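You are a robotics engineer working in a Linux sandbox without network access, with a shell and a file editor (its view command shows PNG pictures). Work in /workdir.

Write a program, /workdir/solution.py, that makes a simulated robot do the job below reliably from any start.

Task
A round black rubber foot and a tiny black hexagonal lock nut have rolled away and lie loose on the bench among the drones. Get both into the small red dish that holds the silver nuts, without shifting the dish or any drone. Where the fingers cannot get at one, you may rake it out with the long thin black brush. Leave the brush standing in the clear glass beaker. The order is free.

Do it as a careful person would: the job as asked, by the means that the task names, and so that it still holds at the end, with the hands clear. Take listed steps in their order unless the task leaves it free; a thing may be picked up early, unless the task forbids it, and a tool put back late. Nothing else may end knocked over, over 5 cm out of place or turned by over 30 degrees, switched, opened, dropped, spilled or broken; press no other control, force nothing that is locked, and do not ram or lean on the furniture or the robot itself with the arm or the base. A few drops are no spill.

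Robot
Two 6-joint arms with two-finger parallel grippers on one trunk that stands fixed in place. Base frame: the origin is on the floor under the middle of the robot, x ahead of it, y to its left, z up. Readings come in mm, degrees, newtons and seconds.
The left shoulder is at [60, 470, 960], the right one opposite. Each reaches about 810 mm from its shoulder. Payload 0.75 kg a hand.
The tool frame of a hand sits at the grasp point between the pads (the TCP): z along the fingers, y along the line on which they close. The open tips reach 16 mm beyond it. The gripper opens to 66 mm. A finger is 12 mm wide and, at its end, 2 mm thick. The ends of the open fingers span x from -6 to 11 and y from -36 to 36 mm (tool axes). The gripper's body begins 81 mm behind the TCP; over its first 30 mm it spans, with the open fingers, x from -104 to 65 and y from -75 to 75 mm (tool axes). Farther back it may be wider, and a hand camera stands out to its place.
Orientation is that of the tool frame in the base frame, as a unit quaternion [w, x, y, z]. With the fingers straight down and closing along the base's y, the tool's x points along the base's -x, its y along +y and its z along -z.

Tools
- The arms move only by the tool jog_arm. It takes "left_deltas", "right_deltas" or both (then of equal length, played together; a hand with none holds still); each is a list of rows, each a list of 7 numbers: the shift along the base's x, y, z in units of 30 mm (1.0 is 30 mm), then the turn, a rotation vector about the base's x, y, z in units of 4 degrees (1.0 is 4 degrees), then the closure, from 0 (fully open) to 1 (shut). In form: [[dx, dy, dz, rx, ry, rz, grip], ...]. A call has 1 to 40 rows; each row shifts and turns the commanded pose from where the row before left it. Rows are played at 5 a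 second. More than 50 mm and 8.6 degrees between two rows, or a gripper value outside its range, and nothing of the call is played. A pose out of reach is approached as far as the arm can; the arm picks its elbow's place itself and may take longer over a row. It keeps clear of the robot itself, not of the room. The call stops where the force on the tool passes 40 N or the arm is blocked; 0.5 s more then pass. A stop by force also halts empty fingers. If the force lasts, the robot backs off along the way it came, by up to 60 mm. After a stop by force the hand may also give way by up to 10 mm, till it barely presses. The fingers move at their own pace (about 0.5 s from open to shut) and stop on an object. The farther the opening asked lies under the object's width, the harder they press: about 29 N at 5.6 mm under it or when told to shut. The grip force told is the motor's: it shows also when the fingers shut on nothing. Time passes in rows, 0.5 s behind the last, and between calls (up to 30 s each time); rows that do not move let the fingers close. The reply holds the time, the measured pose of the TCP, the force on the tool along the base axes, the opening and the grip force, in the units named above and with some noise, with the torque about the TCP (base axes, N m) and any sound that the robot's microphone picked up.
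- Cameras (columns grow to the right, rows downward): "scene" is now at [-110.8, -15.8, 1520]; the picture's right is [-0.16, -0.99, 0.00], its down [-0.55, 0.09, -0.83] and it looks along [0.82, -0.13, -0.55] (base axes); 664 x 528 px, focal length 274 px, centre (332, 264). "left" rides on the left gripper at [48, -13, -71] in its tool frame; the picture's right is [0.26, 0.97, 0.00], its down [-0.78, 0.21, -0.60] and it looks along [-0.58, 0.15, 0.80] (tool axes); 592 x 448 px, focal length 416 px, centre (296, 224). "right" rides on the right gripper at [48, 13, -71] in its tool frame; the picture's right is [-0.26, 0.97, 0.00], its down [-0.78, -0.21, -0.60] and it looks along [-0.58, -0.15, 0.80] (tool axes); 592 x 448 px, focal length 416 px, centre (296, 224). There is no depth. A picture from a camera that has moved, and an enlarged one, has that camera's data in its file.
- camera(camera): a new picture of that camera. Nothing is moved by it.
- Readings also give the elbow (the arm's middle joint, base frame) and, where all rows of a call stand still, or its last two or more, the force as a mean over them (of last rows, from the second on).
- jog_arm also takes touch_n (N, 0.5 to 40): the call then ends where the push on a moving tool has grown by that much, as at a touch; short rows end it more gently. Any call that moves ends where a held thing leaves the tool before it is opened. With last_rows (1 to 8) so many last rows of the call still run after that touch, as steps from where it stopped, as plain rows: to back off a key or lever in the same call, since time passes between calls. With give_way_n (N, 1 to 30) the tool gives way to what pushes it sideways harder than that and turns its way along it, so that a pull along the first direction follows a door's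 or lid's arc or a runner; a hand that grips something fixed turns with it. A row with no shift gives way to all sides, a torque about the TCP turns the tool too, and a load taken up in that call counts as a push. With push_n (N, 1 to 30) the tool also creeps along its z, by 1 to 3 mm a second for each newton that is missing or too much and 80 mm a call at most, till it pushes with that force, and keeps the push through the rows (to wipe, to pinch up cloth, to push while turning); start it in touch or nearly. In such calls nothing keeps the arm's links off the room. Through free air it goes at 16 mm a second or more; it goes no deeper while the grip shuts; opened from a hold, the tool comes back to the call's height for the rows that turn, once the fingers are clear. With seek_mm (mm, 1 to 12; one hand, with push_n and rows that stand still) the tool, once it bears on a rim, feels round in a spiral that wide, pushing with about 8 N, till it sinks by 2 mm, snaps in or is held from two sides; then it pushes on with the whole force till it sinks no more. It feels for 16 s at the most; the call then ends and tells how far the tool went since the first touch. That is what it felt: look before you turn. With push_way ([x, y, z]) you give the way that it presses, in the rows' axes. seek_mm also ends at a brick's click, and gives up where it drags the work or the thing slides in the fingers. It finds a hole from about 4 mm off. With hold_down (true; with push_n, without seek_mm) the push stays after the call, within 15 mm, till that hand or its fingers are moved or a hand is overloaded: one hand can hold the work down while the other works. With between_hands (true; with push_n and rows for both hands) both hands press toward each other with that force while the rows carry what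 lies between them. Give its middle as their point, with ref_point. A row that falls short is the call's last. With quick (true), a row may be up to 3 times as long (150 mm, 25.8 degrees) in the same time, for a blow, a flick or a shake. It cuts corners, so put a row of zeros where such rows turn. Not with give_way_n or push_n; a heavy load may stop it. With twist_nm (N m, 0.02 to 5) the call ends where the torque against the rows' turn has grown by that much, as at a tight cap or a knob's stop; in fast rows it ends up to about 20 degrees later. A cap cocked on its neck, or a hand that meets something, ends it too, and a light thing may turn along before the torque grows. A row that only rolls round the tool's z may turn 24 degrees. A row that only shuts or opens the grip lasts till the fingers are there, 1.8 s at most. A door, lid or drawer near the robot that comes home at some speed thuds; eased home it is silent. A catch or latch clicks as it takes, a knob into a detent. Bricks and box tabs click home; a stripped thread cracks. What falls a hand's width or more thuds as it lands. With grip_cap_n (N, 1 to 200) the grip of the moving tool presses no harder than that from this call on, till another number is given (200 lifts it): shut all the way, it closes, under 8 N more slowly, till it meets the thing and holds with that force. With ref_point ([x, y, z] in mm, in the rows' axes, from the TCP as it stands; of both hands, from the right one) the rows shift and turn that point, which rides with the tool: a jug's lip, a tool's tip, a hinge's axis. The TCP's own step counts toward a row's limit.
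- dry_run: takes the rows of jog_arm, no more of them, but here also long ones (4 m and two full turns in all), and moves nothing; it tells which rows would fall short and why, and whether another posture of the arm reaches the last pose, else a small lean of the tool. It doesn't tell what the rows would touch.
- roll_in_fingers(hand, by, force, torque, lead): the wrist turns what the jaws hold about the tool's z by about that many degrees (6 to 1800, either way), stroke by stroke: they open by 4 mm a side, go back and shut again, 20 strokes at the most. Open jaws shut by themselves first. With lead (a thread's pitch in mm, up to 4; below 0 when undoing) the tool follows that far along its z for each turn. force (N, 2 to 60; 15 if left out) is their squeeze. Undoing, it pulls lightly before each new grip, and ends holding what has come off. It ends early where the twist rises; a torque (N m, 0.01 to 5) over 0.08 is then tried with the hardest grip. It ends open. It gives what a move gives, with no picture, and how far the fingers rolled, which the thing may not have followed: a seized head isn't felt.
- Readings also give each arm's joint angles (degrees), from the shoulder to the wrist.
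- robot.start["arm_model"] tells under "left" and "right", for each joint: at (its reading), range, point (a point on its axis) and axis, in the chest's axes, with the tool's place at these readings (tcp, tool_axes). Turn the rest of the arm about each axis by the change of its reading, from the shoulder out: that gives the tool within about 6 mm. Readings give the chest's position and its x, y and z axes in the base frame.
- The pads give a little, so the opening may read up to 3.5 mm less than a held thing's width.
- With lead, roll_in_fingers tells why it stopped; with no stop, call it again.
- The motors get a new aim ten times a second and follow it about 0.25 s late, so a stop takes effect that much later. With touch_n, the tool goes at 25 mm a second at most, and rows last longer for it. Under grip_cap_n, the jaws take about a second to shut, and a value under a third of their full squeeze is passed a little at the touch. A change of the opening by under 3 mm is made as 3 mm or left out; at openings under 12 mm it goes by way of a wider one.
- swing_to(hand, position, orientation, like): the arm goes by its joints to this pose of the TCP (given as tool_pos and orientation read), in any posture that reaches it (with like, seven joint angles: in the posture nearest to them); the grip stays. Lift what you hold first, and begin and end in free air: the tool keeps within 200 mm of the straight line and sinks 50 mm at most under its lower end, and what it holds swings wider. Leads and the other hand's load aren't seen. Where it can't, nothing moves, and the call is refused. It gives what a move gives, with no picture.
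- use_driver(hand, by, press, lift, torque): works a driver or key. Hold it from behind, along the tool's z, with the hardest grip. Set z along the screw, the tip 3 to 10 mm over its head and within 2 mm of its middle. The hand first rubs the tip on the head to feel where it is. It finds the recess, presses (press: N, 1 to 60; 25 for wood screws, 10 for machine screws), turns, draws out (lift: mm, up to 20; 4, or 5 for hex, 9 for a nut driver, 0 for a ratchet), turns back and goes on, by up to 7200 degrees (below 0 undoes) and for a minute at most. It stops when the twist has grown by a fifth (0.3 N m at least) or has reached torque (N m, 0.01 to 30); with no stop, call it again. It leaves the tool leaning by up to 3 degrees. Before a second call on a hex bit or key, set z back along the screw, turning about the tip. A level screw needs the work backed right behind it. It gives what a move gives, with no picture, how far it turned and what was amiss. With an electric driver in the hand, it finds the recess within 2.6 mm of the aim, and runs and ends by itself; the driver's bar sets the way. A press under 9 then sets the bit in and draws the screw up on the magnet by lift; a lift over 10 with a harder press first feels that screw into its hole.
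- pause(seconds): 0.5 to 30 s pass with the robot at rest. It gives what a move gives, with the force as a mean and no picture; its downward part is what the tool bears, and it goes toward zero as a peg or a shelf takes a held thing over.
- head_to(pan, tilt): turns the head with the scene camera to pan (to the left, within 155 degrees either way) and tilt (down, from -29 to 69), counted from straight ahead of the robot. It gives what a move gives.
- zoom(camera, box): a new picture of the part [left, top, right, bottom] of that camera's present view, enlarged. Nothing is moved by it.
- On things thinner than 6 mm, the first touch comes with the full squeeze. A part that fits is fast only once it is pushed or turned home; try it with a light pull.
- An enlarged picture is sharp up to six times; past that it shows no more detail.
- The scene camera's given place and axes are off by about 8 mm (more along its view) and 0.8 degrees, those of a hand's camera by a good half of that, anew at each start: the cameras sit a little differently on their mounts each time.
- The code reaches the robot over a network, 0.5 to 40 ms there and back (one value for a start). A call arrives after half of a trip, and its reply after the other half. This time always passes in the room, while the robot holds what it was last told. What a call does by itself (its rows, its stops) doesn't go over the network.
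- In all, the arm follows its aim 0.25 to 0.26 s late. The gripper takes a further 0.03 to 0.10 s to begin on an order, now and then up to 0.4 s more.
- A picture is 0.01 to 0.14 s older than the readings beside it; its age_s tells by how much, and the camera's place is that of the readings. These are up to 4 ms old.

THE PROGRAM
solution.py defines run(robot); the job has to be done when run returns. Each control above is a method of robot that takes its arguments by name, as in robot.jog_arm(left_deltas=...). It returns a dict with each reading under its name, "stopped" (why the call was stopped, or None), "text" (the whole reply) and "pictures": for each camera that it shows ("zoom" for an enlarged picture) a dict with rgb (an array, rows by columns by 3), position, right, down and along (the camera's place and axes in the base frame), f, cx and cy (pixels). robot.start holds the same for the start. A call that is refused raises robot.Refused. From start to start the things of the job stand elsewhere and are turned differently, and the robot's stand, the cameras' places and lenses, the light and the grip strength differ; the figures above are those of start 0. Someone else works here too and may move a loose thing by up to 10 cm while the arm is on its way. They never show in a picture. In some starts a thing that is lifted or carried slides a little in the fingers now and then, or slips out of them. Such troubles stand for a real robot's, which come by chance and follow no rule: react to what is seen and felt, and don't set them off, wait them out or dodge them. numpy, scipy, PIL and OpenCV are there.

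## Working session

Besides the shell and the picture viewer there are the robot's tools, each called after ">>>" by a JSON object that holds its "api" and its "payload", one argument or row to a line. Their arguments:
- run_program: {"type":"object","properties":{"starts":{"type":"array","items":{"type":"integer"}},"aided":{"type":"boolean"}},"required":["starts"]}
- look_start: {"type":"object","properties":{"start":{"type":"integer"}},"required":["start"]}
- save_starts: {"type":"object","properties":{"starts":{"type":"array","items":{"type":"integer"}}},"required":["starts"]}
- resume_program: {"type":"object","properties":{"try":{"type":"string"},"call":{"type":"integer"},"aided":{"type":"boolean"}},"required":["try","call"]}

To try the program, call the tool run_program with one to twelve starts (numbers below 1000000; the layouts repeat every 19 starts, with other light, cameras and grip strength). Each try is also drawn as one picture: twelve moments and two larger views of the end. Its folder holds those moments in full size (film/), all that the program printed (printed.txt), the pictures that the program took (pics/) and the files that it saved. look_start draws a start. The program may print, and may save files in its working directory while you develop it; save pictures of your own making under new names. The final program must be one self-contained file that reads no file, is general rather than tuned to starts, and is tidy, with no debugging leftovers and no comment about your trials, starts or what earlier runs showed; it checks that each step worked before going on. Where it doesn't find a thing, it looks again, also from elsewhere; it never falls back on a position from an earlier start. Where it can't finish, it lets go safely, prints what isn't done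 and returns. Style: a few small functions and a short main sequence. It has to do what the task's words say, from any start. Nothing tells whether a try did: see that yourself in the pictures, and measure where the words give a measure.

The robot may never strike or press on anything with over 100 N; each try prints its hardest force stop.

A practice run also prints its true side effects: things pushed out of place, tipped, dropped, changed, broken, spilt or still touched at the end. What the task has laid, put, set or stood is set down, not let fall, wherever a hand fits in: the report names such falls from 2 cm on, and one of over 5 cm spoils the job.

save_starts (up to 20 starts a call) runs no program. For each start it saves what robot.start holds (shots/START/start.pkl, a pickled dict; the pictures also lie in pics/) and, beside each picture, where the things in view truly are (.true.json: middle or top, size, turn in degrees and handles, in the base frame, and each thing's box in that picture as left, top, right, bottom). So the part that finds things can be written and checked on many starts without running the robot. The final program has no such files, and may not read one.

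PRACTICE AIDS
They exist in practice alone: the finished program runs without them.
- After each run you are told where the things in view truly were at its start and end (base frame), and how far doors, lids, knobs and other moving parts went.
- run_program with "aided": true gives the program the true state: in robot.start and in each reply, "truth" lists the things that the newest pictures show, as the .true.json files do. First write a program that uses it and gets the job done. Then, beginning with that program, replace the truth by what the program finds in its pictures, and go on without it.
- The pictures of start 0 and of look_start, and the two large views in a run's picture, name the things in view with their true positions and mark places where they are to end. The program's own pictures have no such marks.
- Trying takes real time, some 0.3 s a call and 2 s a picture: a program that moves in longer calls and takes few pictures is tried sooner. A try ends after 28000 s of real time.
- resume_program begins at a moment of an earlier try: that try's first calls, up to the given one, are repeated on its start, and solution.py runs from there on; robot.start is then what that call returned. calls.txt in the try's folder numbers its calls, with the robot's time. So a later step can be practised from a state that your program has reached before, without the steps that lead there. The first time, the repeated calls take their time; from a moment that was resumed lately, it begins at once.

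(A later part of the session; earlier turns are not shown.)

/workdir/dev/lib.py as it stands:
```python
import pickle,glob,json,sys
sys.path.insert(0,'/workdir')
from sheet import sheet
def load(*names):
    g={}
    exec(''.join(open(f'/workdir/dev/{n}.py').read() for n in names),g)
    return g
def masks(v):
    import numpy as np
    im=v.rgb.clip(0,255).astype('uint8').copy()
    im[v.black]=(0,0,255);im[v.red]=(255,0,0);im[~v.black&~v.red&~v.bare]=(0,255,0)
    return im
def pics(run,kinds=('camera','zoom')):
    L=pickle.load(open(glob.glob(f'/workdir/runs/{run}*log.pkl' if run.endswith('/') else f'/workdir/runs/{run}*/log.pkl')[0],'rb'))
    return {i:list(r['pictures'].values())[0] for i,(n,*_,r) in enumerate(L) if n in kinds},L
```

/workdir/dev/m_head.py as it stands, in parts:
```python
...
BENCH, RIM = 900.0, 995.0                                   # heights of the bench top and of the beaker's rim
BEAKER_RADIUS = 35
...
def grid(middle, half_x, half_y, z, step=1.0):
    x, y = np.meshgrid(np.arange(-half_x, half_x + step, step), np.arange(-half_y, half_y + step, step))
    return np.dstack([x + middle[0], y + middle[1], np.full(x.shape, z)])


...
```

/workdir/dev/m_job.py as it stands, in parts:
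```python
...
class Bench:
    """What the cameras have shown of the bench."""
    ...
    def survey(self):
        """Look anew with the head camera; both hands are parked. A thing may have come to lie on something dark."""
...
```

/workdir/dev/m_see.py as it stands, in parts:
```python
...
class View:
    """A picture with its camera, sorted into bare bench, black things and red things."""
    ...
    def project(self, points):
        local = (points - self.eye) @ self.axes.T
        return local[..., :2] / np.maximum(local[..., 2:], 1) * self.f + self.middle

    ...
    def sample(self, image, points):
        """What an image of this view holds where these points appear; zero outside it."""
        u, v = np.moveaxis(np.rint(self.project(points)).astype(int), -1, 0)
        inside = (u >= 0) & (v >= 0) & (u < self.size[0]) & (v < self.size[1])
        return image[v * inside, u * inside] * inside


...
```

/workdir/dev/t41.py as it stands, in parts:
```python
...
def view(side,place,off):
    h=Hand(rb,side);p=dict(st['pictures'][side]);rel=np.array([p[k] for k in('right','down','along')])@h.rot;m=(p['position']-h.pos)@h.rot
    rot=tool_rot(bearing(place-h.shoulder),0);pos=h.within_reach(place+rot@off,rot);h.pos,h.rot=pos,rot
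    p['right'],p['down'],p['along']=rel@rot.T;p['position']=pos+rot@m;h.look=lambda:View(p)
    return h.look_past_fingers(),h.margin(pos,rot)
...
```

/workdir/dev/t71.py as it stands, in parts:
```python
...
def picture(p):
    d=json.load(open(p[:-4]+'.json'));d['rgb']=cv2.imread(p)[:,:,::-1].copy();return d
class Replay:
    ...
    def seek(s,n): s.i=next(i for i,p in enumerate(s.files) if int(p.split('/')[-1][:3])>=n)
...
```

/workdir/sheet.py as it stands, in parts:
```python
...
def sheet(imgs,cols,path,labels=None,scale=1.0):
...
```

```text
truly, at the end (base frame, mm): rubber foot middle [521.0, -71.0, 913.0], turned 39.0 degrees; nut dish middle [516.0, -59.0, 911.0], turned 107.0 degrees; lock nut middle [514.0, -40.0, 906.0], turned -14.0 degrees; flux brush middle [618.0, 251.0, 971.0], turned 128.0 degrees; lab beaker middle [606.0, 271.0, 947.0], turned 144.0 degrees; cargo drone tracking ball middle [412.0, -609.0, 1109.0], turned 178.0 degrees; screw-on propeller middle [373.0, -525.0, 1000.0], turned -90.0 degrees; cargo drone motor middle [379.0, -536.0, 987.0], turned to -0.0 degrees (shut 0.0, open 360.0); propeller nut middle [412.0, -518.0, 938.0], turned -90.0 degrees; long-range drone motor middle [412.0, -518.0, 920.0], turned to 0.0 degrees (shut 0.0, open 360.0); propeller nut middle [441.0, -275.0, 938.0], turned -90.0 degrees; long-range drone motor middle [441.0, -275.0, 920.0], turned to 0.0 degrees (shut 0.0, open 360.0); long-range drone middle [535.0, -405.0, 945.0], turned -94.0 degrees; screw-on propeller middle [585.0, -532.0, 1000.0], turned -90.0 degrees; cargo drone middle [489.0, -678.0, 1000.0], turned 178.0 degrees; cargo drone motor middle [591.0, -543.0, 987.0], turned to -0.0 degrees (shut 0.0, open 360.0)
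truly, parts that move: long-range drone motor turns from 0 (shut) to 360 (open) degrees: 0 at the start, 0 to 0 on the way, 0 at the end; cargo drone motor turns from 0 (shut) to 360 (open) degrees: -0 at the start, -0 to -0 on the way, -0 at the end; calibration key slides from 0 (shut) to 2 (open) mm: -0 at the start, -0 to -0 on the way, -0 at the end; long-range drone motor turns from 0 (shut) to 360 (open) degrees: 0 at the start, 0 to 0 on the way, 0 at the end; long-range drone motor turns from 0 (shut) to 360 (open) degrees: 0 at the start, 0 to 0 on the way, 0 at the end; cargo drone motor turns from 0 (shut) to 360 (open) degrees: -0 at the start, -0 to -0 on the way, -0 at the end; cargo drone motor turns from 0 (shut) to 360 (open) degrees: -0 at the start, -0 to -0 on the way, -0 at the end; scout drone motor turns from 0 (shut) to 360 (open) degrees: -0 at the start, -0 to -0 on the way, -0 at the end
Trouble: the lock nut is no longer before the fingers
All done.

start 141: the program ran to its end; ended at 192 s after 151 calls; force stops 0; side effects: none; picture: runs/055_start141/film.png
truly, at the start (base frame, mm): rubber foot middle [462.0, -156.0, 911.0], turned -162.0 degrees; nut dish middle [506.0, -3.0, 911.0], turned 67.0 degrees; lock nut middle [410.0, -263.0, 904.0], turned -70.0 degrees; flux brush middle [397.0, 102.0, 906.0], turned -90.0 degrees; lab beaker middle [480.0, 129.0, 947.0], turned 84.0 degrees; propeller nut middle [441.0, -225.0, 938.0], turned -90.0 degrees; long-range drone motor middle [441.0, -225.0, 920.0], turned to 0.0 degrees (shut 0.0, open 360.0); spare nut middle [483.0, -17.0, 906.0], turned 82.0 degrees; spare nut middle [491.0, 4.0, 906.0], turned 116.0 degrees; spare nut middle [510.0, -36.0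, 906.0], turned 86.0 degrees; spare nut middle [522.0, -12.0, 906.0], turned 90.0 degrees; spare nut middle [526.0, 12.0, 906.0], turned 73.0 degrees; screw-on propeller middle [373.0, -475.0, 1000.0], turned -90.0 degrees; cargo drone motor middle [379.0, -486.0, 987.0], turned to -0.0 degrees (shut 0.0, open 360.0); long-range drone middle [535.0, -355.0, 945.0], turned -94.0 degrees; propeller middle [582.0, -191.0, 904.0], turned 157.0 degrees
truly, at the end (base frame, mm): rubber foot middle [508.0, -16.0, 913.0], turned -162.0 degrees; nut dish middle [506.0, -3.0, 911.0], turned 67.0 degrees; lock nut middle [542.0, 23.0, 907.0], turned 175.0 degrees; flux brush middle [491.0, 110.0, 971.0], turned 126.0 degrees; lab beaker middle [480.0, 129.0, 947.0], turned 84.0 degrees; cargo drone tracking ball middle [412.0, -559.0, 1109.0], turned 178.0 degrees; cargo drone tracking ball middle [411.0, -543.0, 1076.0], turned 178.0 degrees; screw-on propeller middle [373.0, -475.0, 1000.0], turned -90.0 degrees; cargo drone motor middle [379.0, -486.0, 987.0], turned to -0.0 degrees (shut 0.0, open 360.0); propeller nut middle [412.0, -468.0, 938.0], turned -90.0 degrees; long-range drone motor middle [412.0, -468.0, 920.0], turned to 0.0 degrees (shut 0.0, open 360.0); cargo drone middle [489.0, -628.0, 1000.0], turned 178.0 degrees; propeller nut middle [441.0, -225.0, 938.0], turned -90.0 degrees; screw-on propeller middle [585.0, -482.0, 1000.0], turned -90.0 degrees; long-range drone motor middle [441.0, -225.0, 920.0], turned to 0.0 degrees (shut 0.0, open 360.0); cargo drone motor middle [591.0, -493.0, 987.0], turned to -0.0 degrees (shut 0.0, open 360.0)
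truly, parts that move: long-range drone motor turns from 0 (shut) to 360 (open) degrees: 0 at the start, 0 to 0 on the way, 0 at the end; cargo drone motor turns from 0 (shut) to 360 (open) degrees: -0 at the start, -0 to -0 on the way, -0 at the end; cargo drone motor turns from 0 (shut) to 360 (open) degrees: -0 at the start, -0 to -0 on the way, -0 at the end; long-range drone motor turns from 0 (shut) to 360 (open) degrees: 0 at the start, 0 to 0 on the way, 0 at the end; cargo drone motor turns from 0 (shut) to 360 (open) degrees: -0 at the start, -0 to -0 on the way, -0 at the end; long-range drone motor turns from 0 (shut) to 360 (open) degrees: 0 at the start, 0 to 0 on the way, 0 at the end; cargo drone motor turns from 0 (shut) to 360 (open) degrees: -0 at the start, -0 to -0 on the way, -0 at the end; long-range drone motor turns from 0 (shut) to 360 (open) degrees: 0 at the start, 0 to 0 on the way, 0 at the end
Trouble: stopped in row 7 (right hand): the held thing left the tool; the commanded pose is now the measured one
All done.

start 142: the program ran to its end; ended at 217 s after 168 calls; force stops 0; side effects: none; picture: runs/055_start142/film.png
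truly, at the start (base frame, mm): rubber foot middle [402.0, -163.0, 911.0], turned -112.0 degrees; nut dish middle [505.0, 6.0, 911.0], turned -29.0 degrees; lock nut middle [410.0, -263.0, 904.0], turned -70.0 degrees; flux brush middle [397.0, 102.0, 906.0], turned -90.0 degrees; lab beaker middle [578.0, 279.0, 947.0], turned -65.0 degrees; cargo drone tracking ball middle [412.0, -559.0, 1109.0], turned 178.0 degrees; cargo drone tracking ball middle [411.0, -543.0, 1076.0], turned 178.0 degrees; screw-on propeller middle [373.0, -475.0, 1000.0], turned -90.0 degrees; cargo drone motor middle [379.0, -486.0, 987.0], turned to -0.0 degrees (shut 0.0, open 360.0); propeller nut middle [412.0, -468.0, 938.0], turned -90.0 degrees; long-range drone motor middle [412.0, -468.0, 920.0], turned to 0.0 degrees (shut 0.0, open 360.0); cargo drone middle [489.0, -628.0, 1000.0], turned 178.0 degrees; screw-on propeller middle [585.0, -482.0, 1000.0], turned -90.0 degrees; cargo drone motor middle [591.0, -493.0, 987.0], turned to -0.0 degrees (shut 0.0, open 360.0); screw-on propeller middle [360.0, -770.0, 1000.0], turned -90.0 degrees; cargo drone motor middle [370.0, -763.0, 987.0], turned to -0.0 degrees (shut 0.0, open 360.0)
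truly, at the end (base frame, mm): rubber foot middle [491.0, 12.0, 913.0], turned -77.0 degrees; nut dish middle [505.0, 6.0, 911.0], turned -29.0 degrees; lock nut middle [521.0, 14.0, 906.0], turned 144.0 degrees; flux brush middle [584.0, 252.0, 972.0], turned 115.0 degrees; lab beaker middle [578.0, 278.0, 947.0], turned -65.0 degrees; cargo drone tracking ball middle [412.0, -559.0, 1109.0], turned 178.0 degrees; cargo drone tracking ball middle [411.0, -543.0, 1076.0], turned 178.0 degrees; screw-on propeller middle [373.0, -475.0, 1000.0], turned -90.0 degrees; cargo drone motor middle [379.0, -486.0, 987.0], turned to -0.0 degrees (shut 0.0, open 360.0); propeller nut middle [412.0, -468.0, 938.0], turned -90.0 degrees; long-range drone motor middle [412.0, -468.0, 920.0], turned to 0.0 degrees (shut 0.0, open 360.0); cargo drone middle [489.0, -628.0, 1000.0], turned 178.0 degrees; propeller nut middle [441.0, -225.0, 938.0], turned -90.0 degrees; screw-on propeller middle [585.0, -482.0, 1000.0], turned -90.0 degrees; long-range drone motor middle [441.0, -225.0, 920.0], turned to 0.0 degrees (shut 0.0, open 360.0); cargo drone motor middle [591.0, -493.0, 987.0], turned to -0.0 degrees (shut 0.0, open 360.0)
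truly, parts that move: cargo drone motor turns from 0 (shut) to 360 (open) degrees: -0 at the start, -0 to -0 on the way, -0 at the end; long-range drone motor turns from 0 (shut) to 360 (open) degrees: 0 at the start, 0 to 0 on the way, 0 at the end; cargo drone motor turns from 0 (shut) to 360 (open) degrees: -0 at the start, -0 to -0 on the way, -0 at the end; cargo drone motor turns from 0 (shut) to 360 (open) degrees: -0 at the start, -0 to -0 on the way, -0 at the end; long-range drone motor turns from 0 (shut) to 360 (open) degrees: 0 at the start, 0 to 0 on the way, 0 at the end; long-range drone motor turns from 0 (shut) to 360 (open) degrees: 0 at the start, 0 to 0 on the way, 0 at the end; cargo drone motor turns from 0 (shut) to 360 (open) degrees: -0 at the start, -0 to -0 on the way, -0 at the end; long-range drone motor turns from 0 (shut) to 360 (open) degrees: 0 at the start, 0 to 0 on the way, 0 at the end
Trouble: the lock nut is no longer before the fingers
All done.

start 143: the program ran to its end; ended at 220 s after 179 calls; force stops 0; side effects: none; picture: runs/055_start143/film.png
truly, at the start (base frame, mm): rubber foot middle [411.0, -87.0, 911.0], turned -20.0 degrees; nut dish middle [519.0, -6.0, 911.0], turned 76.0 degrees; flux brush middle [397.0, 102.0, 906.0], turned -90.0 degrees; lab beaker middle [549.0, 254.0, 947.0], turned 16.0 degrees; cargo drone tracking ball middle [412.0, -559.0, 1109.0], turned 178.0 degrees; cargo drone tracking ball middle [411.0, -543.0, 1076.0], turned 178.0 degrees; screw-on propeller middle [373.0, -475.0, 1000.0], turned -90.0 degrees; cargo drone motor middle [379.0, -486.0, 987.0], turned to -0.0 degrees (shut 0.0, open 360.0); propeller nut middle [412.0, -468.0, 938.0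], turned -90.0 degrees; long-range drone motor middle [412.0, -468.0, 920.0], turned to 0.0 degrees (shut 0.0, open 360.0); cargo drone middle [489.0, -628.0, 1000.0], turned 178.0 degrees; screw-on propeller middle [585.0, -482.0, 1000.0], turned -90.0 degrees; cargo drone motor middle [591.0, -493.0, 987.0], turned to -0.0 degrees (shut 0.0, open 360.0); screw-on propeller middle [360.0, -770.0, 1000.0], turned -90.0 degrees; cargo drone motor middle [370.0, -763.0, 987.0], turned to -0.0 degrees (shut 0.0, open 360.0); long-range drone middle [535.0, -355.0, 945.0], turned -94.0 degrees
truly, at the end (base frame, mm): rubber foot middle [516.0, -24.0, 913.0], turned -19.0 degrees; nut dish middle [519.0, -6.0, 911.0], turned 76.0 degrees; lock nut middle [529.0, -1.0, 906.0], turned -139.0 degrees; flux brush middle [567.0, 237.0, 971.0], turned 131.0 degrees; lab beaker middle [549.0, 253.0, 947.0], turned 16.0 degrees; cargo drone tracking ball middle [412.0, -559.0, 1109.0], turned 178.0 degrees; cargo drone tracking ball middle [411.0, -543.0, 1076.0], turned 178.0 degrees; screw-on propeller middle [373.0, -475.0, 1000.0], turned -90.0 degrees; cargo drone motor middle [379.0, -486.0, 987.0], turned to -0.0 degrees (shut 0.0, open 360.0); propeller nut middle [412.0, -468.0, 938.0], turned -90.0 degrees; long-range drone motor middle [412.0, -468.0, 920.0], turned to 0.0 degrees (shut 0.0, open 360.0); cargo drone middle [489.0, -628.0, 1000.0], turned 178.0 degrees; propeller nut middle [441.0, -225.0, 938.0], turned -90.0 degrees; screw-on propeller middle [585.0, -482.0, 1000.0], turned -90.0 degrees; cargo drone motor middle [591.0, -493.0, 987.0], turned to -0.0 degrees (shut 0.0, open 360.0); long-range drone motor middle [441.0, -225.0, 920.0], turned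 to 0.0 degrees (shut 0.0, open 360.0)
truly, parts that move: cargo drone motor turns from 0 (shut) to 360 (open) degrees: -0 at the start, -0 to -0 on the way, -0 at the end; long-range drone motor turns from 0 (shut) to 360 (open) degrees: 0 at the start, 0 to 0 on the way, 0 at the end; cargo drone motor turns from 0 (shut) to 360 (open) degrees: -0 at the start, -0 to -0 on the way, -0 at the end; cargo drone motor turns from 0 (shut) to 360 (open) degrees: -0 at the start, -0 to -0 on the way, -0 at the end; long-range drone motor turns from 0 (shut) to 360 (open) degrees: 0 at the start, 0 to 0 on the way, 0 at the end; long-range drone motor turns from 0 (shut) to 360 (open) degrees: 0 at the start, 0 to 0 on the way, 0 at the end; cargo drone motor turns from 0 (shut) to 360 (open) degrees: -0 at the start, -0 to -0 on the way, -0 at the end; long-range drone motor turns from 0 (shut) to 360 (open) degrees: 0 at the start, 0 to 0 on the way, 0 at the end
Trouble: the lock nut is no longer before the fingers
All done.

start 144: the program ran to its end; ended at 204 s after 165 calls; force stops 0; side effects: none; picture: runs/055_start144/film.png
truly, at the start (base frame, mm): rubber foot middle [487.0, -222.0, 911.0], turned 115.0 degrees; nut dish middle [558.0, -79.0, 911.0], turned 19.0 degrees; lock nut middle [460.0, -313.0, 904.0], turned -70.0 degrees; flux brush middle [447.0, 52.0, 906.0], turned -90.0 degrees; lab beaker middle [614.0, 229.0, 947.0], turned -164.0 degrees; propeller nut middle [491.0, -275.0, 938.0], turned -90.0 degrees; long-range drone motor middle [491.0, -275.0, 920.0], turned to 0.0 degrees (shut 0.0, open 360.0); spare nut middle [532.0, -72.0, 906.0], turned 35.0 degrees; spare nut middle [537.0, -104.0, 906.0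], turned 38.0 degrees; spare nut middle [553.0, -63.0, 906.0], turned 68.0 degrees; spare nut middle [563.0, -97.0, 906.0], turned 43.0 degrees; spare nut middle [576.0, -58.0, 906.0], turned 55.0 degrees; spare nut middle [582.0, -84.0, 906.0], turned 26.0 degrees
truly, at the end (base frame, mm): rubber foot middle [546.0, -90.0, 913.0], turned 84.0 degrees; nut dish middle [558.0, -79.0, 911.0], turned 19.0 degrees; lock nut middle [563.0, -80.0, 906.0], turned -98.0 degrees; flux brush middle [623.0, 208.0, 971.0], turned 116.0 degrees; lab beaker middle [614.0, 230.0, 947.0], turned -164.0 degrees; cargo drone tracking ball middle [462.0, -609.0, 1109.0], turned 178.0 degrees; cargo drone tracking ball middle [461.0, -593.0, 1076.0], turned 178.0 degrees; screw-on propeller middle [423.0, -525.0, 1000.0], turned -90.0 degrees; cargo drone motor middle [429.0, -536.0, 987.0], turned to -0.0 degrees (shut 0.0, open 360.0); propeller nut middle [462.0, -518.0, 938.0], turned -90.0 degrees; long-range drone motor middle [462.0, -518.0, 920.0], turned to 0.0 degrees (shut 0.0, open 360.0); propeller nut middle [491.0, -275.0, 938.0], turned -90.0 degrees; long-range drone motor middle [491.0, -275.0, 920.0], turned to 0.0 degrees (shut 0.0, open 360.0); long-range drone middle [585.0, -405.0, 945.0], turned -94.0 degrees; cargo drone middle [539.0, -678.0, 1000.0], turned 178.0 degrees
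truly, parts that move: long-range drone motor turns from 0 (shut) to 360 (open) degrees: 0 at the start, 0 to 0 on the way, 0 at the end; cargo drone motor turns from 0 (shut) to 360 (open) degrees: -0 at the start, -0 to -0 on the way, -0 at the end; long-range drone motor turns from 0 (shut) to 360 (open) degrees: 0 at the start, 0 to 0 on the way, 0 at the end; long-range drone motor turns from 0 (shut) to 360 (open) degrees: 0 at the start, 0 to 0 on the way, 0 at the end; long-range drone motor turns from 0 (shut) to 360 (open) degrees: 0 at the start, 0 to 0 on the way, 0 at the end; training drone motor turns from 0 (shut) to 360 (open) degrees: -0 at the start, -0 to -0 on the way, -0 at the end; scout drone motor turns from 0 (shut) to 360 (open) degrees: -0 at the start, -0 to -0 on the way, -0 at the end; cargo drone motor turns from 0 (shut) to 360 (open) degrees: -0 at the start, -0 to -0 on the way, -0 at the end
Trouble: the lock nut is no longer before the fingers
All done.

start 145: the program ran to its end; ended at 187 s after 148 calls; force stops 0; side effects: none; picture: runs/055_start145/film.png
truly, at the start (base frame, mm): rubber foot middle [335.0, -207.0, 911.0], turned 145.0 degrees; nut dish middle [444.0, -12.0, 911.0], turned -164.0 degrees; lock nut middle [360.0, -313.0, 904.0], turned -70.0 degrees; flux brush middle [347.0, 52.0, 906.0], turned -90.0 degrees; lab beaker middle [442.0, 179.0, 947.0], turned -58.0 degrees; propeller nut middle [391.0, -275.0, 938.0], turned -90.0 degrees; long-range drone motor middle [391.0, -275.0, 920.0], turned to 0.0 degrees (shut 0.0, open 360.0); spare nut middle [425.0, -32.0, 906.0], turned -128.0 degrees; spare nut middle [448.0, -29.0, 906.0], turned -115.0 degrees; spare nut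 middle [420.0, -6.0, 906.0], turned -157.0 degrees; spare nut middle [470.0, -21.0, 906.0], turned -148.0 degrees; spare nut middle [440.0, 6.0, 906.0], turned -140.0 degrees; propeller middle [532.0, -241.0, 904.0], turned 157.0 degrees; long-range drone middle [485.0, -405.0, 945.0], turned -94.0 degrees; spare nut middle [467.0, 12.0, 906.0], turned -145.0 degrees; propeller nut middle [590.0, -286.0, 938.0], turned -90.0 degrees
truly, at the end (base frame, mm): rubber foot middle [451.0, -5.0, 913.0], turned 152.0 degrees; nut dish middle [444.0, -12.0, 911.0], turned -164.0 degrees; lock nut middle [429.0, -16.0, 906.0], turned 129.0 degrees; flux brush middle [446.0, 151.0, 973.0], turned 116.0 degrees; lab beaker middle [442.0, 178.0, 947.0], turned -59.0 degrees; cargo drone tracking ball middle [362.0, -609.0, 1109.0], turned 178.0 degrees; cargo drone tracking ball middle [361.0, -593.0, 1076.0], turned 178.0 degrees; screw-on propeller middle [323.0, -525.0, 1000.0], turned -90.0 degrees; cargo drone motor middle [329.0, -536.0, 987.0], turned to -0.0 degrees (shut 0.0, open 360.0); propeller nut middle [362.0, -518.0, 938.0], turned -90.0 degrees; long-range drone motor middle [362.0, -518.0, 920.0], turned to 0.0 degrees (shut 0.0, open 360.0); propeller nut middle [391.0, -275.0, 938.0], turned -90.0 degrees; long-range drone motor middle [391.0, -275.0, 920.0], turned to 0.0 degrees (shut 0.0, open 360.0); screw-on propeller middle [535.0, -532.0, 1000.0], turned -90.0 degrees; long-range drone middle [485.0, -405.0, 945.0], turned -94.0 degrees; cargo drone motor middle [541.0, -543.0, 987.0], turned to -0.0 degrees (shut 0.0, open 360.0)
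truly, parts that move: long-range drone motor turns from 0 (shut) to 360 (open) degrees: 0 at the start, 0 to 0 on the way, 0 at the end; cargo drone motor turns from 0 (shut) to 360 (open) degrees: -0 at the start, -0 to -0 on the way, -0 at the end; long-range drone motor turns from 0 (shut) to 360 (open) degrees: 0 at the start, 0 to 0 on the way, 0 at the end; long-range drone motor turns from 0 (shut) to 360 (open) degrees: 0 at the start, 0 to 0 on the way, 0 at the end; cargo drone motor turns from 0 (shut) to 360 (open) degrees: -0 at the start, -0 to -0 on the way, -0 at the end; long-range drone motor turns from 0 (shut) to 360 (open) degrees: 0 at the start, 0 to 0 on the way, 0 at the end; cargo drone motor turns from 0 (shut) to 360 (open) degrees: -0 at the start, -0 to -0 on the way, -0 at the end; long-range drone motor turns from 0 (shut) to 360 (open) degrees: 0 at the start, 0 to 0 on the way, 0 at the end
All done.
```

```bash
cd /workdir; ls runs/055_start135/pics/*.png | xargs -n1 basename | tr '\n' ' '; echo; sed -n 90,135p runs/055_start135/calls.txt | cut -c1-200
```

```text
000_left.png 000_right.png 000_scene.png 007_scene.png 008_zoom.png 009_zoom.png 010_zoom.png 012_right.png 015_right.png 016_zoom.png 022_right.png 024_right.png 037_right.png 043_right.png 048_right.png 055_right.png 062_right.png 064_right.png 077_scene.png 078_zoom.png 079_zoom.png 080_zoom.png 082_right.png 085_right.png 086_zoom.png 089_scene.png 090_zoom.png 091_zoom.png 092_zoom.png 094_right.png 097_right.png 098_zoom.png 104_right.png 106_right.png 120_right.png 127_right.png 133_right.png 135_right.png 148_scene.png 149_zoom.png 150_zoom.png 151_zoom.png 153_right.png 155_right.png 156_zoom.png 160_scene.png 161_zoom.png 162_zoom.png 163_zoom.png 165_left.png 166_zoom.png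 172_left.png 174_left.png 200_zoom.png 215_scene.png 216_zoom.png 217_zoom.png 218_zoom.png 220_left.png 221_zoom.png 227_left.png 229_left.png 254_zoom.png 269_scene.png 270_zoom.png 271_zoom.png 272_zoom.png 274_left.png 275_zoom.png 280_left.png 283_left.png 303_zoom.png 320_scene.png 321_zoom.png 322_zoom.png 323_zoom.png 325_left.png 326_zoom.png 331_left.png 333_left.png 356_zoom.png 372_scene.png 373_zoom.png 374_zoom.png 375_zoom.png 377_left.png 378_zoom.png 383_left.png 385_left.png 404_zoom.png 421_scene.png 422_zoom.png 423_zoom.png 424_zoom.png 426_left.png 427_zoom.png 432_left.png 434_left.png 455_zoom.png 470_scene.png 471_zoom.png 472_zoom.png 473_zoom.png 
90 120.6 s jog_arm
91 120.7 s camera
92 123.2 s jog_arm
93 124.3 s jog_arm
94 125.2 s jog_arm
95 126.2 s jog_arm
96 127.1 s jog_arm
97 128.0 s jog_arm
98 129.0 s jog_arm
99 129.9 s jog_arm
100 130.8 s jog_arm
101 131.8 s jog_arm
102 132.7 s jog_arm
103 132.7 s camera
104 135.1 s jog_arm
105 136.2 s jog_arm
106 137.3 s jog_arm
107 138.3 s jog_arm
108 139.2 s jog_arm
109 139.2 s camera
110 142.6 s jog_arm
111 143.6 s jog_arm
112 145.1 s jog_arm
113 147.3 s jog_arm
114 147.3 s camera
115 148.6 s jog_arm
116 148.6 s camera
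117 150.0 s jog_arm
118 151.3 s jog_arm
119 152.6 s jog_arm
120 153.6 s jog_arm
121 154.5 s jog_arm
122 155.6 s jog_arm
123 157.6 s jog_arm
124 159.3 s jog_arm
125 162.8 s jog_arm
126 163.6 s swing_to
127 163.7 s camera
128 163.7 s zoom
129 163.7 s zoom
130 163.8 s zoom
131 167.3 s jog_arm
132 167.4 s camera
133 170.3 s jog_arm
134 170.3 s camera
135 171.3 s zoom
```

View /workdir/runs/055_start135/film.png

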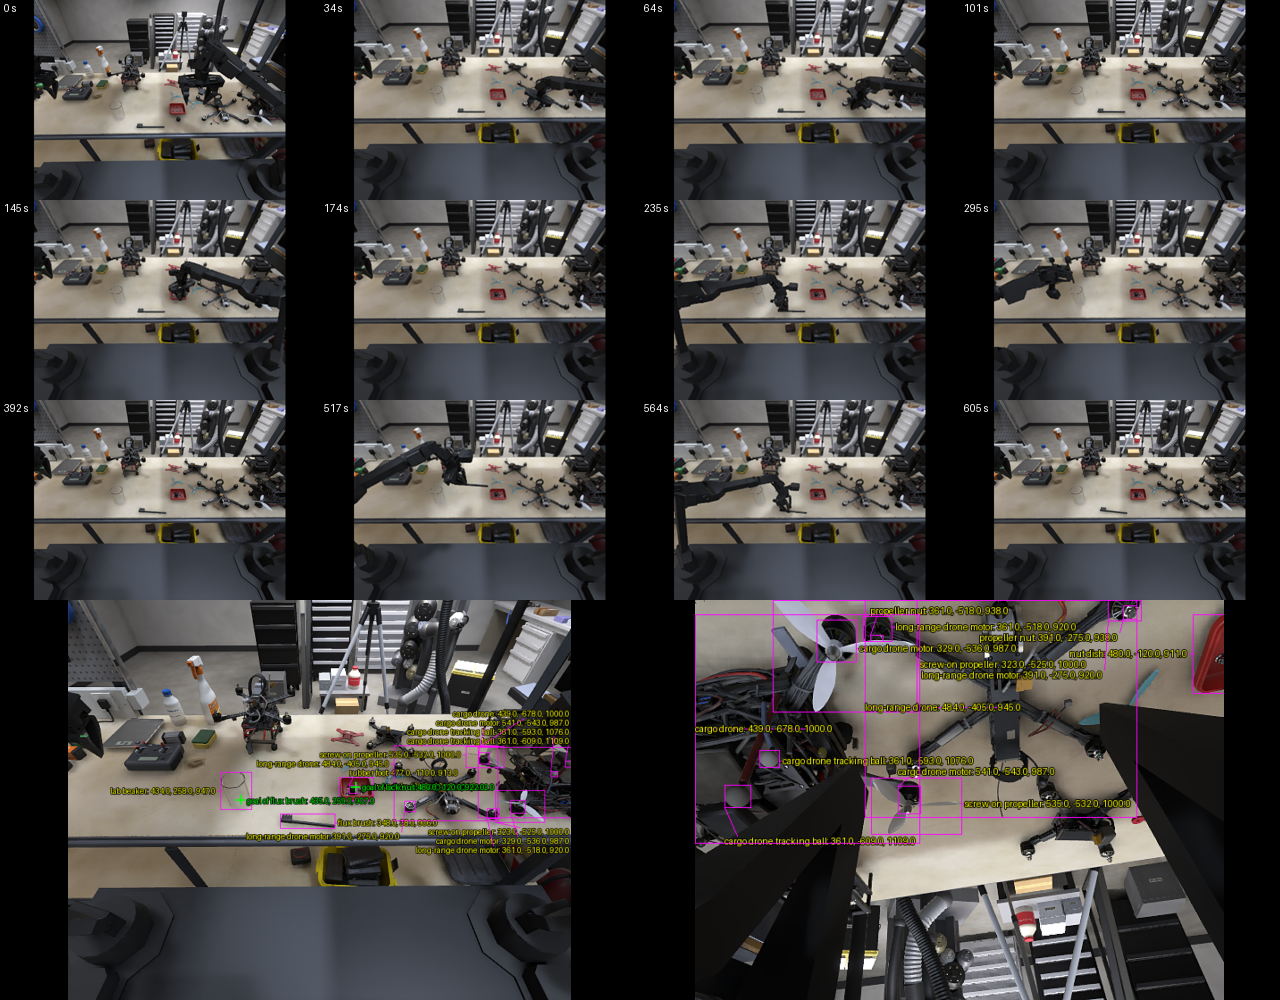

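```bash
cd /workdir/dev; cat > t100.py <<'E'
from t71 import *
r=Replay('055_start135')
b=Bench(r)
print('first',b.beaker,b.dish and b.dish.seen,{t.name:[s.place for s in v] for t,v in b.sights.items()})
r.seek(160);b.survey()
print(b.beaker)
def score(view,middle,hx,hy):
    places, score = grid(middle, hx, hy, RIM), 0
    lines = view.sample(np.clip(view.ridge / 0.1, 0, 1), places).astype(np.float32)
    for radius in BEAKER_RADIUS + np.array([-1, 1, 3]):
        off = abs(np.linalg.norm(grid([0, 0], 46, 46, 0), axis=2) - radius)
        on, beside = off < 1, (off > 4) & (off < 8)
        ring = on / on.sum() - 1.5 * beside / beside.sum()
        score = np.maximum(score, cv2.filter2D(lines, -1, ring, borderType=cv2.BORDER_CONSTANT))
    return places.reshape(-1, 3)[score.argmax()],score.max()
print(score(b.view,[500,150],230,400))
ims=[b.view.picture['rgb'][:,:664]]
for n in (200,254,303):
    p=picture(f'/workdir/runs/055_start135/pics/{n}_zoom.png');v=View(p);print(n,score(v,[434,258],120,120));ims.append(p['rgb'])
ims.append(picture('/workdir/runs/055_start135/pics/165_left.png')['rgb'])
ims.append(np.dstack([np.uint8(np.clip(b.view.ridge/0.1,0,1)*255)[:,:664]]*3))
sheet(ims,3,'/tmp/a.png')
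E
python t100.py
```

```text
first [435. 261. 995.] None {'lock nut': [], 'rubber foot': [], 'brush': []}
[435. 260. 995.]
(array([435., 260., 995.]), np.float32(0.74431056))
200 (array([435., 261., 995.]), np.float32(0.7116322))
254 (array([435., 261., 995.]), np.float32(0.7106195))
303 (array([435., 261., 995.]), np.float32(0.6907266))
```

View /tmp/a.png

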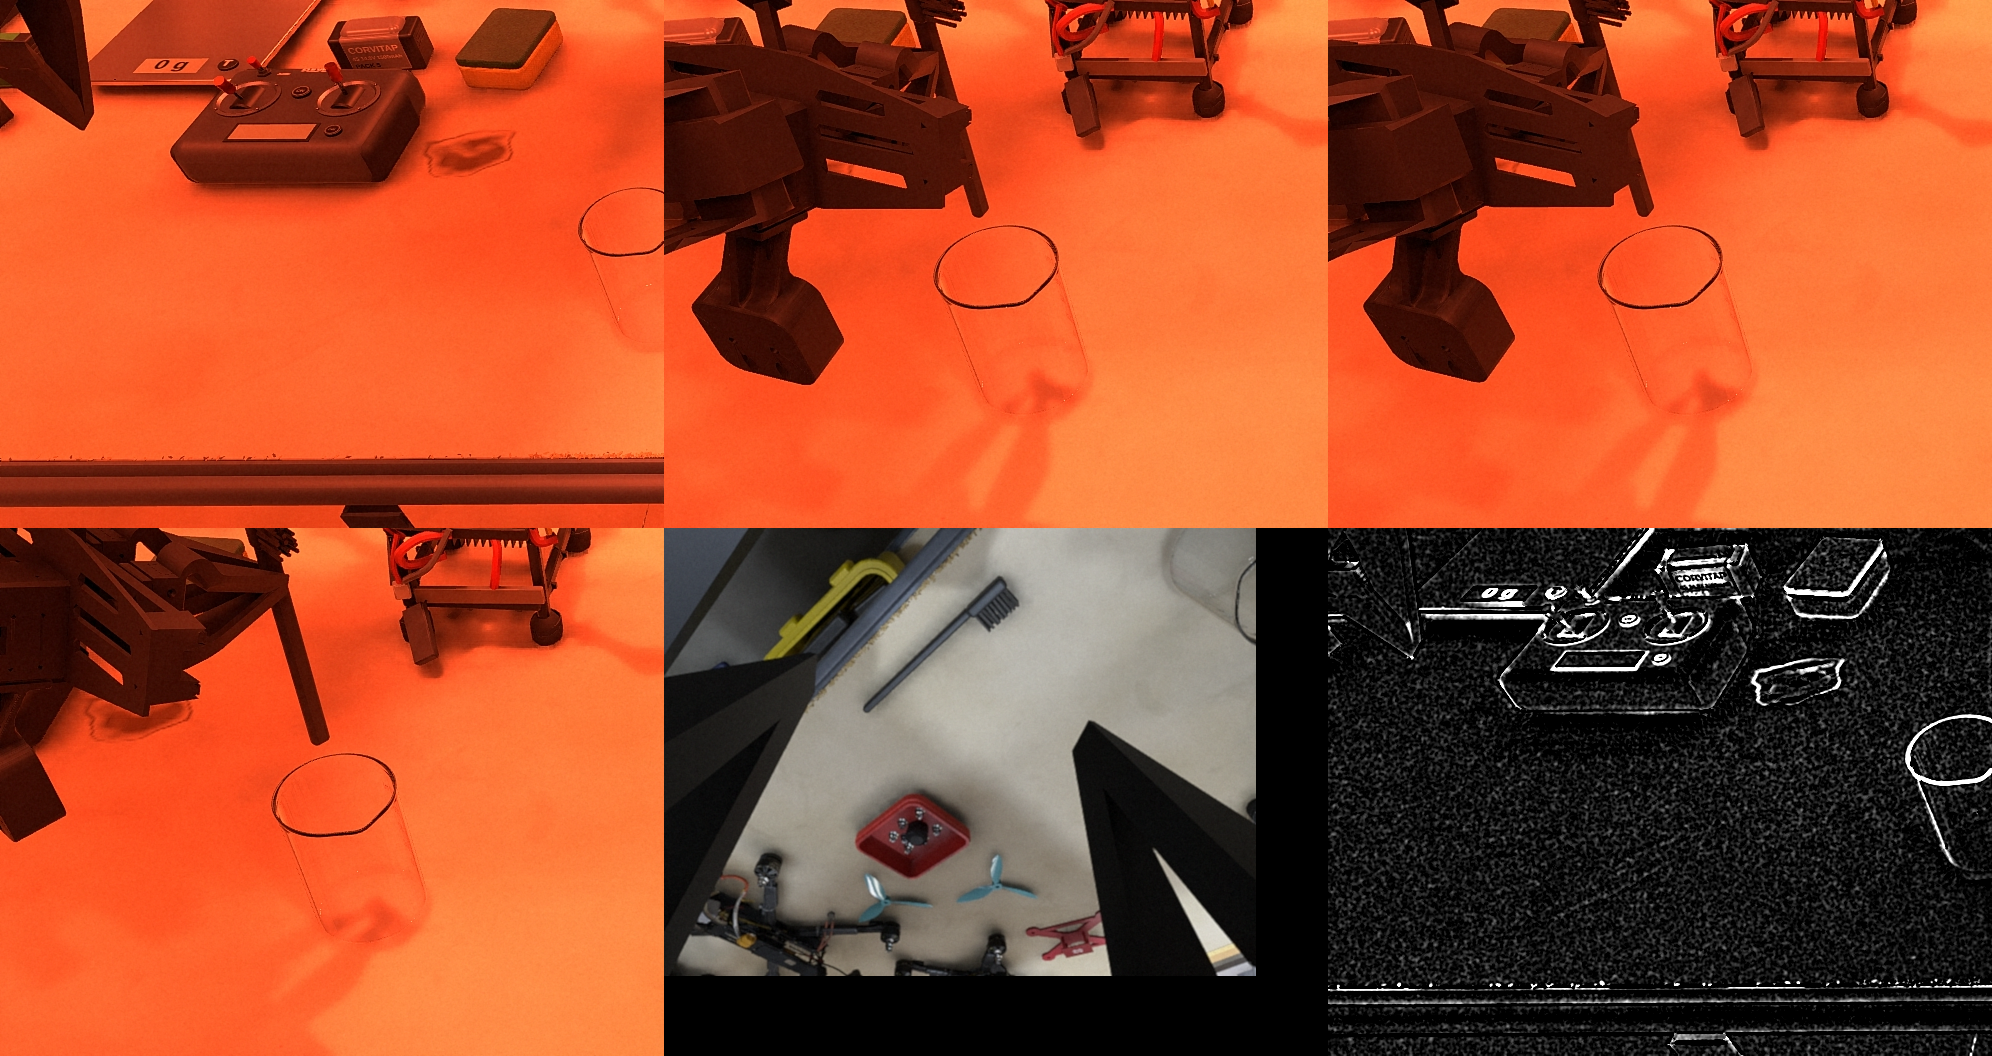

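```bash
cd /workdir/dev; cat > t101.py <<'E'
from t71 import *
d='/workdir/runs/055_start135/pics/'
sheet([picture(d+n+'.png')['rgb'] for n in ('000_scene','007_scene','009_zoom','010_zoom','470_scene','472_zoom')],3,'/tmp/a.png')
for n in ('000_scene','007_scene','009_zoom'):
    p=picture(d+n+'.png');print({k:v for k,v in p.items() if k!='rgb'})
import os
def bench_colour(p):
    v=View(p)
    pts=grid([450,250],80,150,BENCH,5).reshape(-1,3)
    u=np.rint(v.project(pts)).astype(int);ok=(u>=0).all(1)&(u<v.size).all(1)
    return np.median(p['rgb'][u[ok,1],u[ok,0]],axis=0)
rows=[]
for f in sorted(glob.glob('/workdir/runs/*/pics/000_scene.png'))+sorted(glob.glob('/workdir/shots/*/pics/000_scene.png')):
    try: c=bench_colour(picture(f))
    except Exception as e: continue
    rows.append((f.split('/')[3].split('start')[-1],c))
seen={}
for n,c in rows: seen[n]=c
print(len(seen))
for n,c in sorted(seen.items(),key=lambda x:x[1][2]/x[1][0])[:8]+sorted(seen.items(),key=lambda x:x[1][2]/x[1][0])[-8:]: print(n,c,round(c[1]/c[0],2),round(c[2]/c[0],2))
E
python t101.py
```

```text
{'position': [-114.7, -0.8, 1508.1], 'right': [-0.0095, -1.0, 0.0], 'down': [-0.6551, 0.0062, -0.7555], 'along': [0.7555, -0.0072, -0.6552], 'f': 326.4, 'cx': 332.0, 'cy': 264.0, 'age_s': 0.04}
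{'position': [-120.1, -0.1, 1498.8], 'right': [-0.0015, -1.0, 0.0], 'down': [-0.7302, 0.0011, -0.6832], 'along': [0.6832, -0.001, -0.7302], 'f': 326.4, 'cx': 332.0, 'cy': 264.0, 'age_s': 0.029}
{'position': [-120.1, -0.1, 1498.8], 'right': [-0.0015, -1.0, 0.0], 'down': [-0.7303, 0.0011, -0.6832], 'along': [0.6832, -0.001, -0.7303], 'f': 1044.1, 'cx': 332.0, 'cy': 305.9, 'age_s': 0.039}
150
135 [255. 122.  60.] 0.48 0.24
48 [157. 128.  98.] 0.82 0.62
52 [225. 194. 143.] 0.86 0.64
134 [240. 198. 159.] 0.82 0.66
0 [166. 142. 111.] 0.86 0.67
102 [188. 166. 133.] 0.88 0.71
75 [189. 165. 134.] 0.87 0.71
109 [225. 201. 160.] 0.89 0.71
15 [169. 169. 154.] 1.0 0.91
1 [246. 244. 226.] 0.99 0.92
144 [234. 230. 216.] 0.98 0.92
1019 [174. 173. 161.] 0.99 0.93
36 [182. 187. 172.] 1.03 0.95
73 [170. 173. 161.] 1.02 0.95
115 [212. 214. 201.] 1.01 0.95
46 [255. 255. 255.] 1.0 1.0
```

View /tmp/a.png

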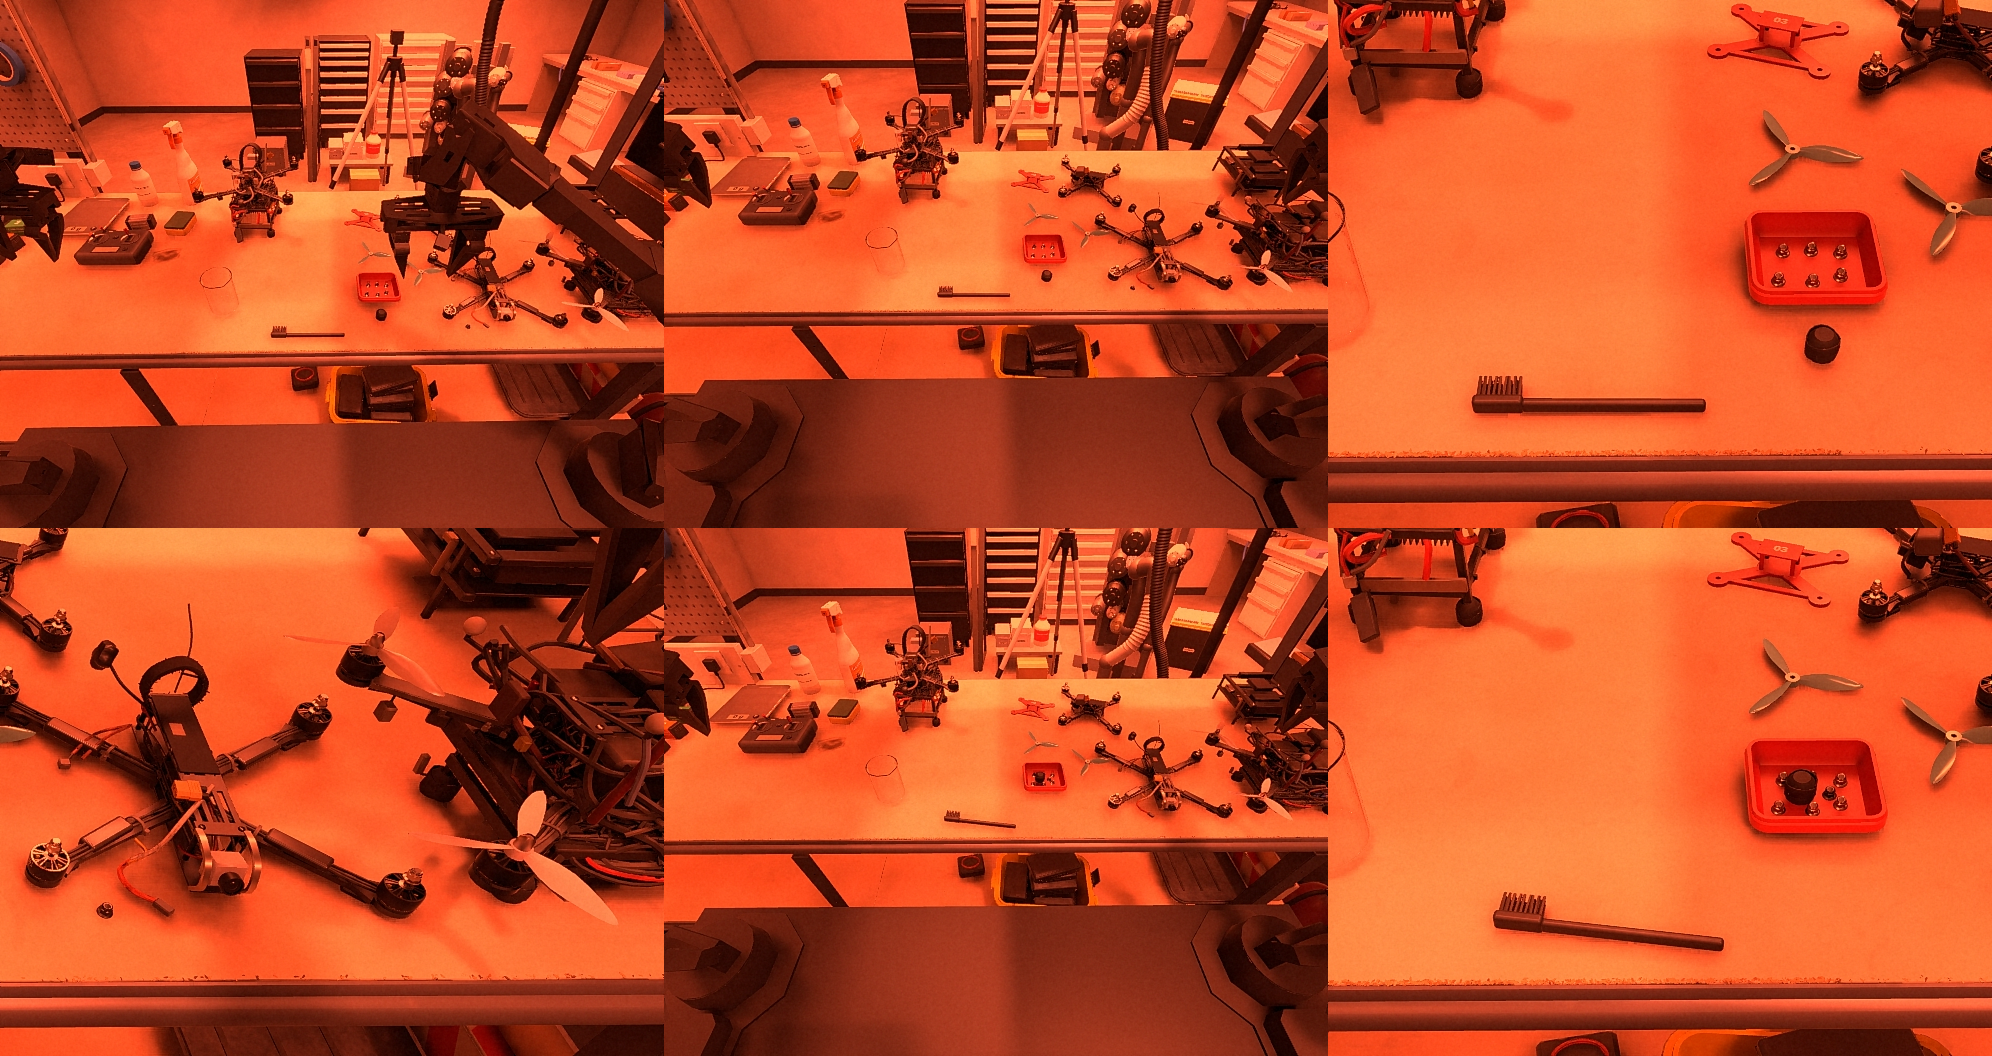

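```bash
cd /workdir/dev; cat > t102.py <<'E'
from t71 import *
np.set_printoptions(precision=2)
def cast(rgb):
    px=cv2.blur(rgb,(5,5))[::4,::4].reshape(-1,3).astype(float)
    px=px[(px.max(1)<245)&(px.max(1)>40)]+1
    return np.median(px/px[:,1:2],axis=0),len(px)/(rgb.size/48)
for cam in ('scene','left','right'):
    seen={}
    for f in sorted(glob.glob(f'/workdir/runs/*/pics/000_{cam}.png'))+sorted(glob.glob(f'/workdir/shots/*/pics/000_{cam}.png')):
        n=f.split('/')[3].split('start')[-1]
        if n in seen: continue
        seen[n]=cast(picture(f)['rgb'])
    A=np.array([v[0] for v in seen.values()]);N=list(seen)
    print(cam,len(A),'min share',min(v[1] for v in seen.values()))
    for c in (0,2):
        o=np.argsort(A[:,c]);print(' ch',c,'pct',np.percentile(A[:,c],[5,25,50,75,95]),[(N[i],round(A[i,c],2)) for i in list(o[:4])+list(o[-4:])])
d='/workdir/runs/055_start135/pics/'
for n in ('000_scene','007_scene','148_scene','470_scene'): print(n,cast(picture(d+n+'.png')['rgb']))
im=picture(d+'009_zoom.png')['rgb']
for name,(u,v) in dict(brush=(280,405),foot=(494,335),dishrim=(490,214),dishwall=(490,232),dishfloor=(470,265),dishfront=(490,299),bench=(200,250),bench2=(500,400),shade=(415,280),shadow=(225,105),rail=(300,480),prop=(500,155)).items(): print(name,im[v-1:v+2,u-1:u+2].reshape(-1,3).mean(0))
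im=picture('/workdir/runs/055_start137/pics/009_zoom.png')['rgb']
E
python t102.py
```

```text
scene 150 min share 0.5231380065717415
 ch 0 pct [0.97 1.01 1.04 1.06 1.11] [('36', np.float64(0.92)), ('73', np.float64(0.94)), ('1019', np.float64(0.96)), ('136', np.float64(0.96)), ('52', np.float64(1.15)), ('134', np.float64(1.18)), ('48', np.float64(1.22)), ('135', np.float64(3.19))]
 ch 2 pct [0.87 0.91 0.93 0.96 1.01] [('135', np.float64(0.5)), ('52', np.float64(0.8)), ('48', np.float64(0.83)), ('0', np.float64(0.84)), ('1038', np.float64(1.02)), ('7', np.float64(1.02)), ('1019', np.float64(1.03)), ('36', np.float64(1.04))]
left 150 min share 0.6668677606177607
 ch 0 pct [1.02 1.06 1.09 1.11 1.15] [('7', np.float64(0.94)), ('41', np.float64(0.97)), ('71', np.float64(1.0)), ('145', np.float64(1.0)), ('46', np.float64(1.16)), ('95', np.float64(1.17)), ('8', np.float64(1.17)), ('92', np.float64(1.22))]
 ch 2 pct [0.8  0.83 0.85 0.87 0.91] [('80', np.float64(0.77)), ('106', np.float64(0.78)), ('8', np.float64(0.78)), ('109', np.float64(0.79)), ('73', np.float64(0.92)), ('108', np.float64(0.92)), ('41', np.float64(0.93)), ('7', np.float64(0.96))]
right 150 min share 0.5656973938223938
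 ch 0 pct [1.01 1.05 1.08 1.11 1.14] [('126', np.float64(0.97)), ('47', np.float64(0.98)), ('125', np.float64(1.0)), ('36', np.float64(1.01)), ('40', np.float64(1.15)), ('124', np.float64(1.16)), ('69', np.float64(1.16)), ('102', np.float64(1.19))]
 ch 2 pct [0.8  0.82 0.86 0.87 0.91] [('102', np.float64(0.75)), ('57', np.float64(0.78)), ('4', np.float64(0.78)), ('80', np.float64(0.78)), ('36', np.float64(0.92)), ('130', np.float64(0.93)), ('126', np.float64(0.93)), ('44', np.float64(0.96))]
000_scene (array([3.19, 1.  , 0.5 ]), 0.6434830230010953)
007_scene (array([3.16, 1.  , 0.5 ]), 0.6636546184738956)
148_scene (array([3.17, 1.  , 0.5 ]), 0.6697243519532676)
470_scene (array([3.17, 1.  , 0.5 ]), 0.6686746987951807)
brush [91.56 22.67  7.56]
foot [127.    39.89  20.11]
dishrim [185.33   6.67   1.22]
dishwall [188.56  19.22   5.78]
dishfloor [255.    57.78  29.  ]
dishfront [239.56  18.56   3.  ]
bench [253.56 111.44  52.22]
bench2 [254.11 109.33  53.11]
shade [150.    40.89  14.33]
shadow [254.22  85.11  37.33]
rail [190.44  65.22  38.67]
prop [141.22  70.44  37.89]
```

```bash
cd /workdir/dev; cat ed.py; cat only.py; grep -n "robot.camera\|robot.zoom" m_*.py; python - <<'E'
from ed import *
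import inspect
E
```

```text
def sub(f,a,b):
    f='/workdir/dev/'+f;s=open(f).read(); assert s.count(a)==1,(f,a,s.count(a)); open(f,'w').write(s.replace(a,b))
def between(f,a,b,new):
    f='/workdir/dev/'+f;s=open(f).read(); i=s.index(a); j=s.index(b,i+1) if b else len(s); open(f,'w').write(s[:i]+new+s[j:])

_init=Bench.__init__
def _new(b,robot):
    _init(b,robot);b.placed|={NUT,FOOT}
Bench.__init__=_new
_hinit=Hand.__init__
def _hnew(h,robot,side):
    robot.start.setdefault('pictures',{})[side]=robot.camera(camera=side)['pictures'][side]
    _hinit(h,robot,side)
Hand.__init__=_hnew
m_arm.py:152:        view = View(self.robot.camera(camera=self.side)["pictures"][self.side])
m_see.py:90:    whole = View(robot.camera(camera="scene")["pictures"]["scene"])
m_see.py:92:    parts = [robot.zoom(camera="scene", box=[left, top, left + width, top + height])["pictures"]["zoom"]
m_see.py:104:    near = View(robot.zoom(camera=camera, box=np.r_[corner, corner + size].round(2).tolist())["pictures"]["zoom"])
```

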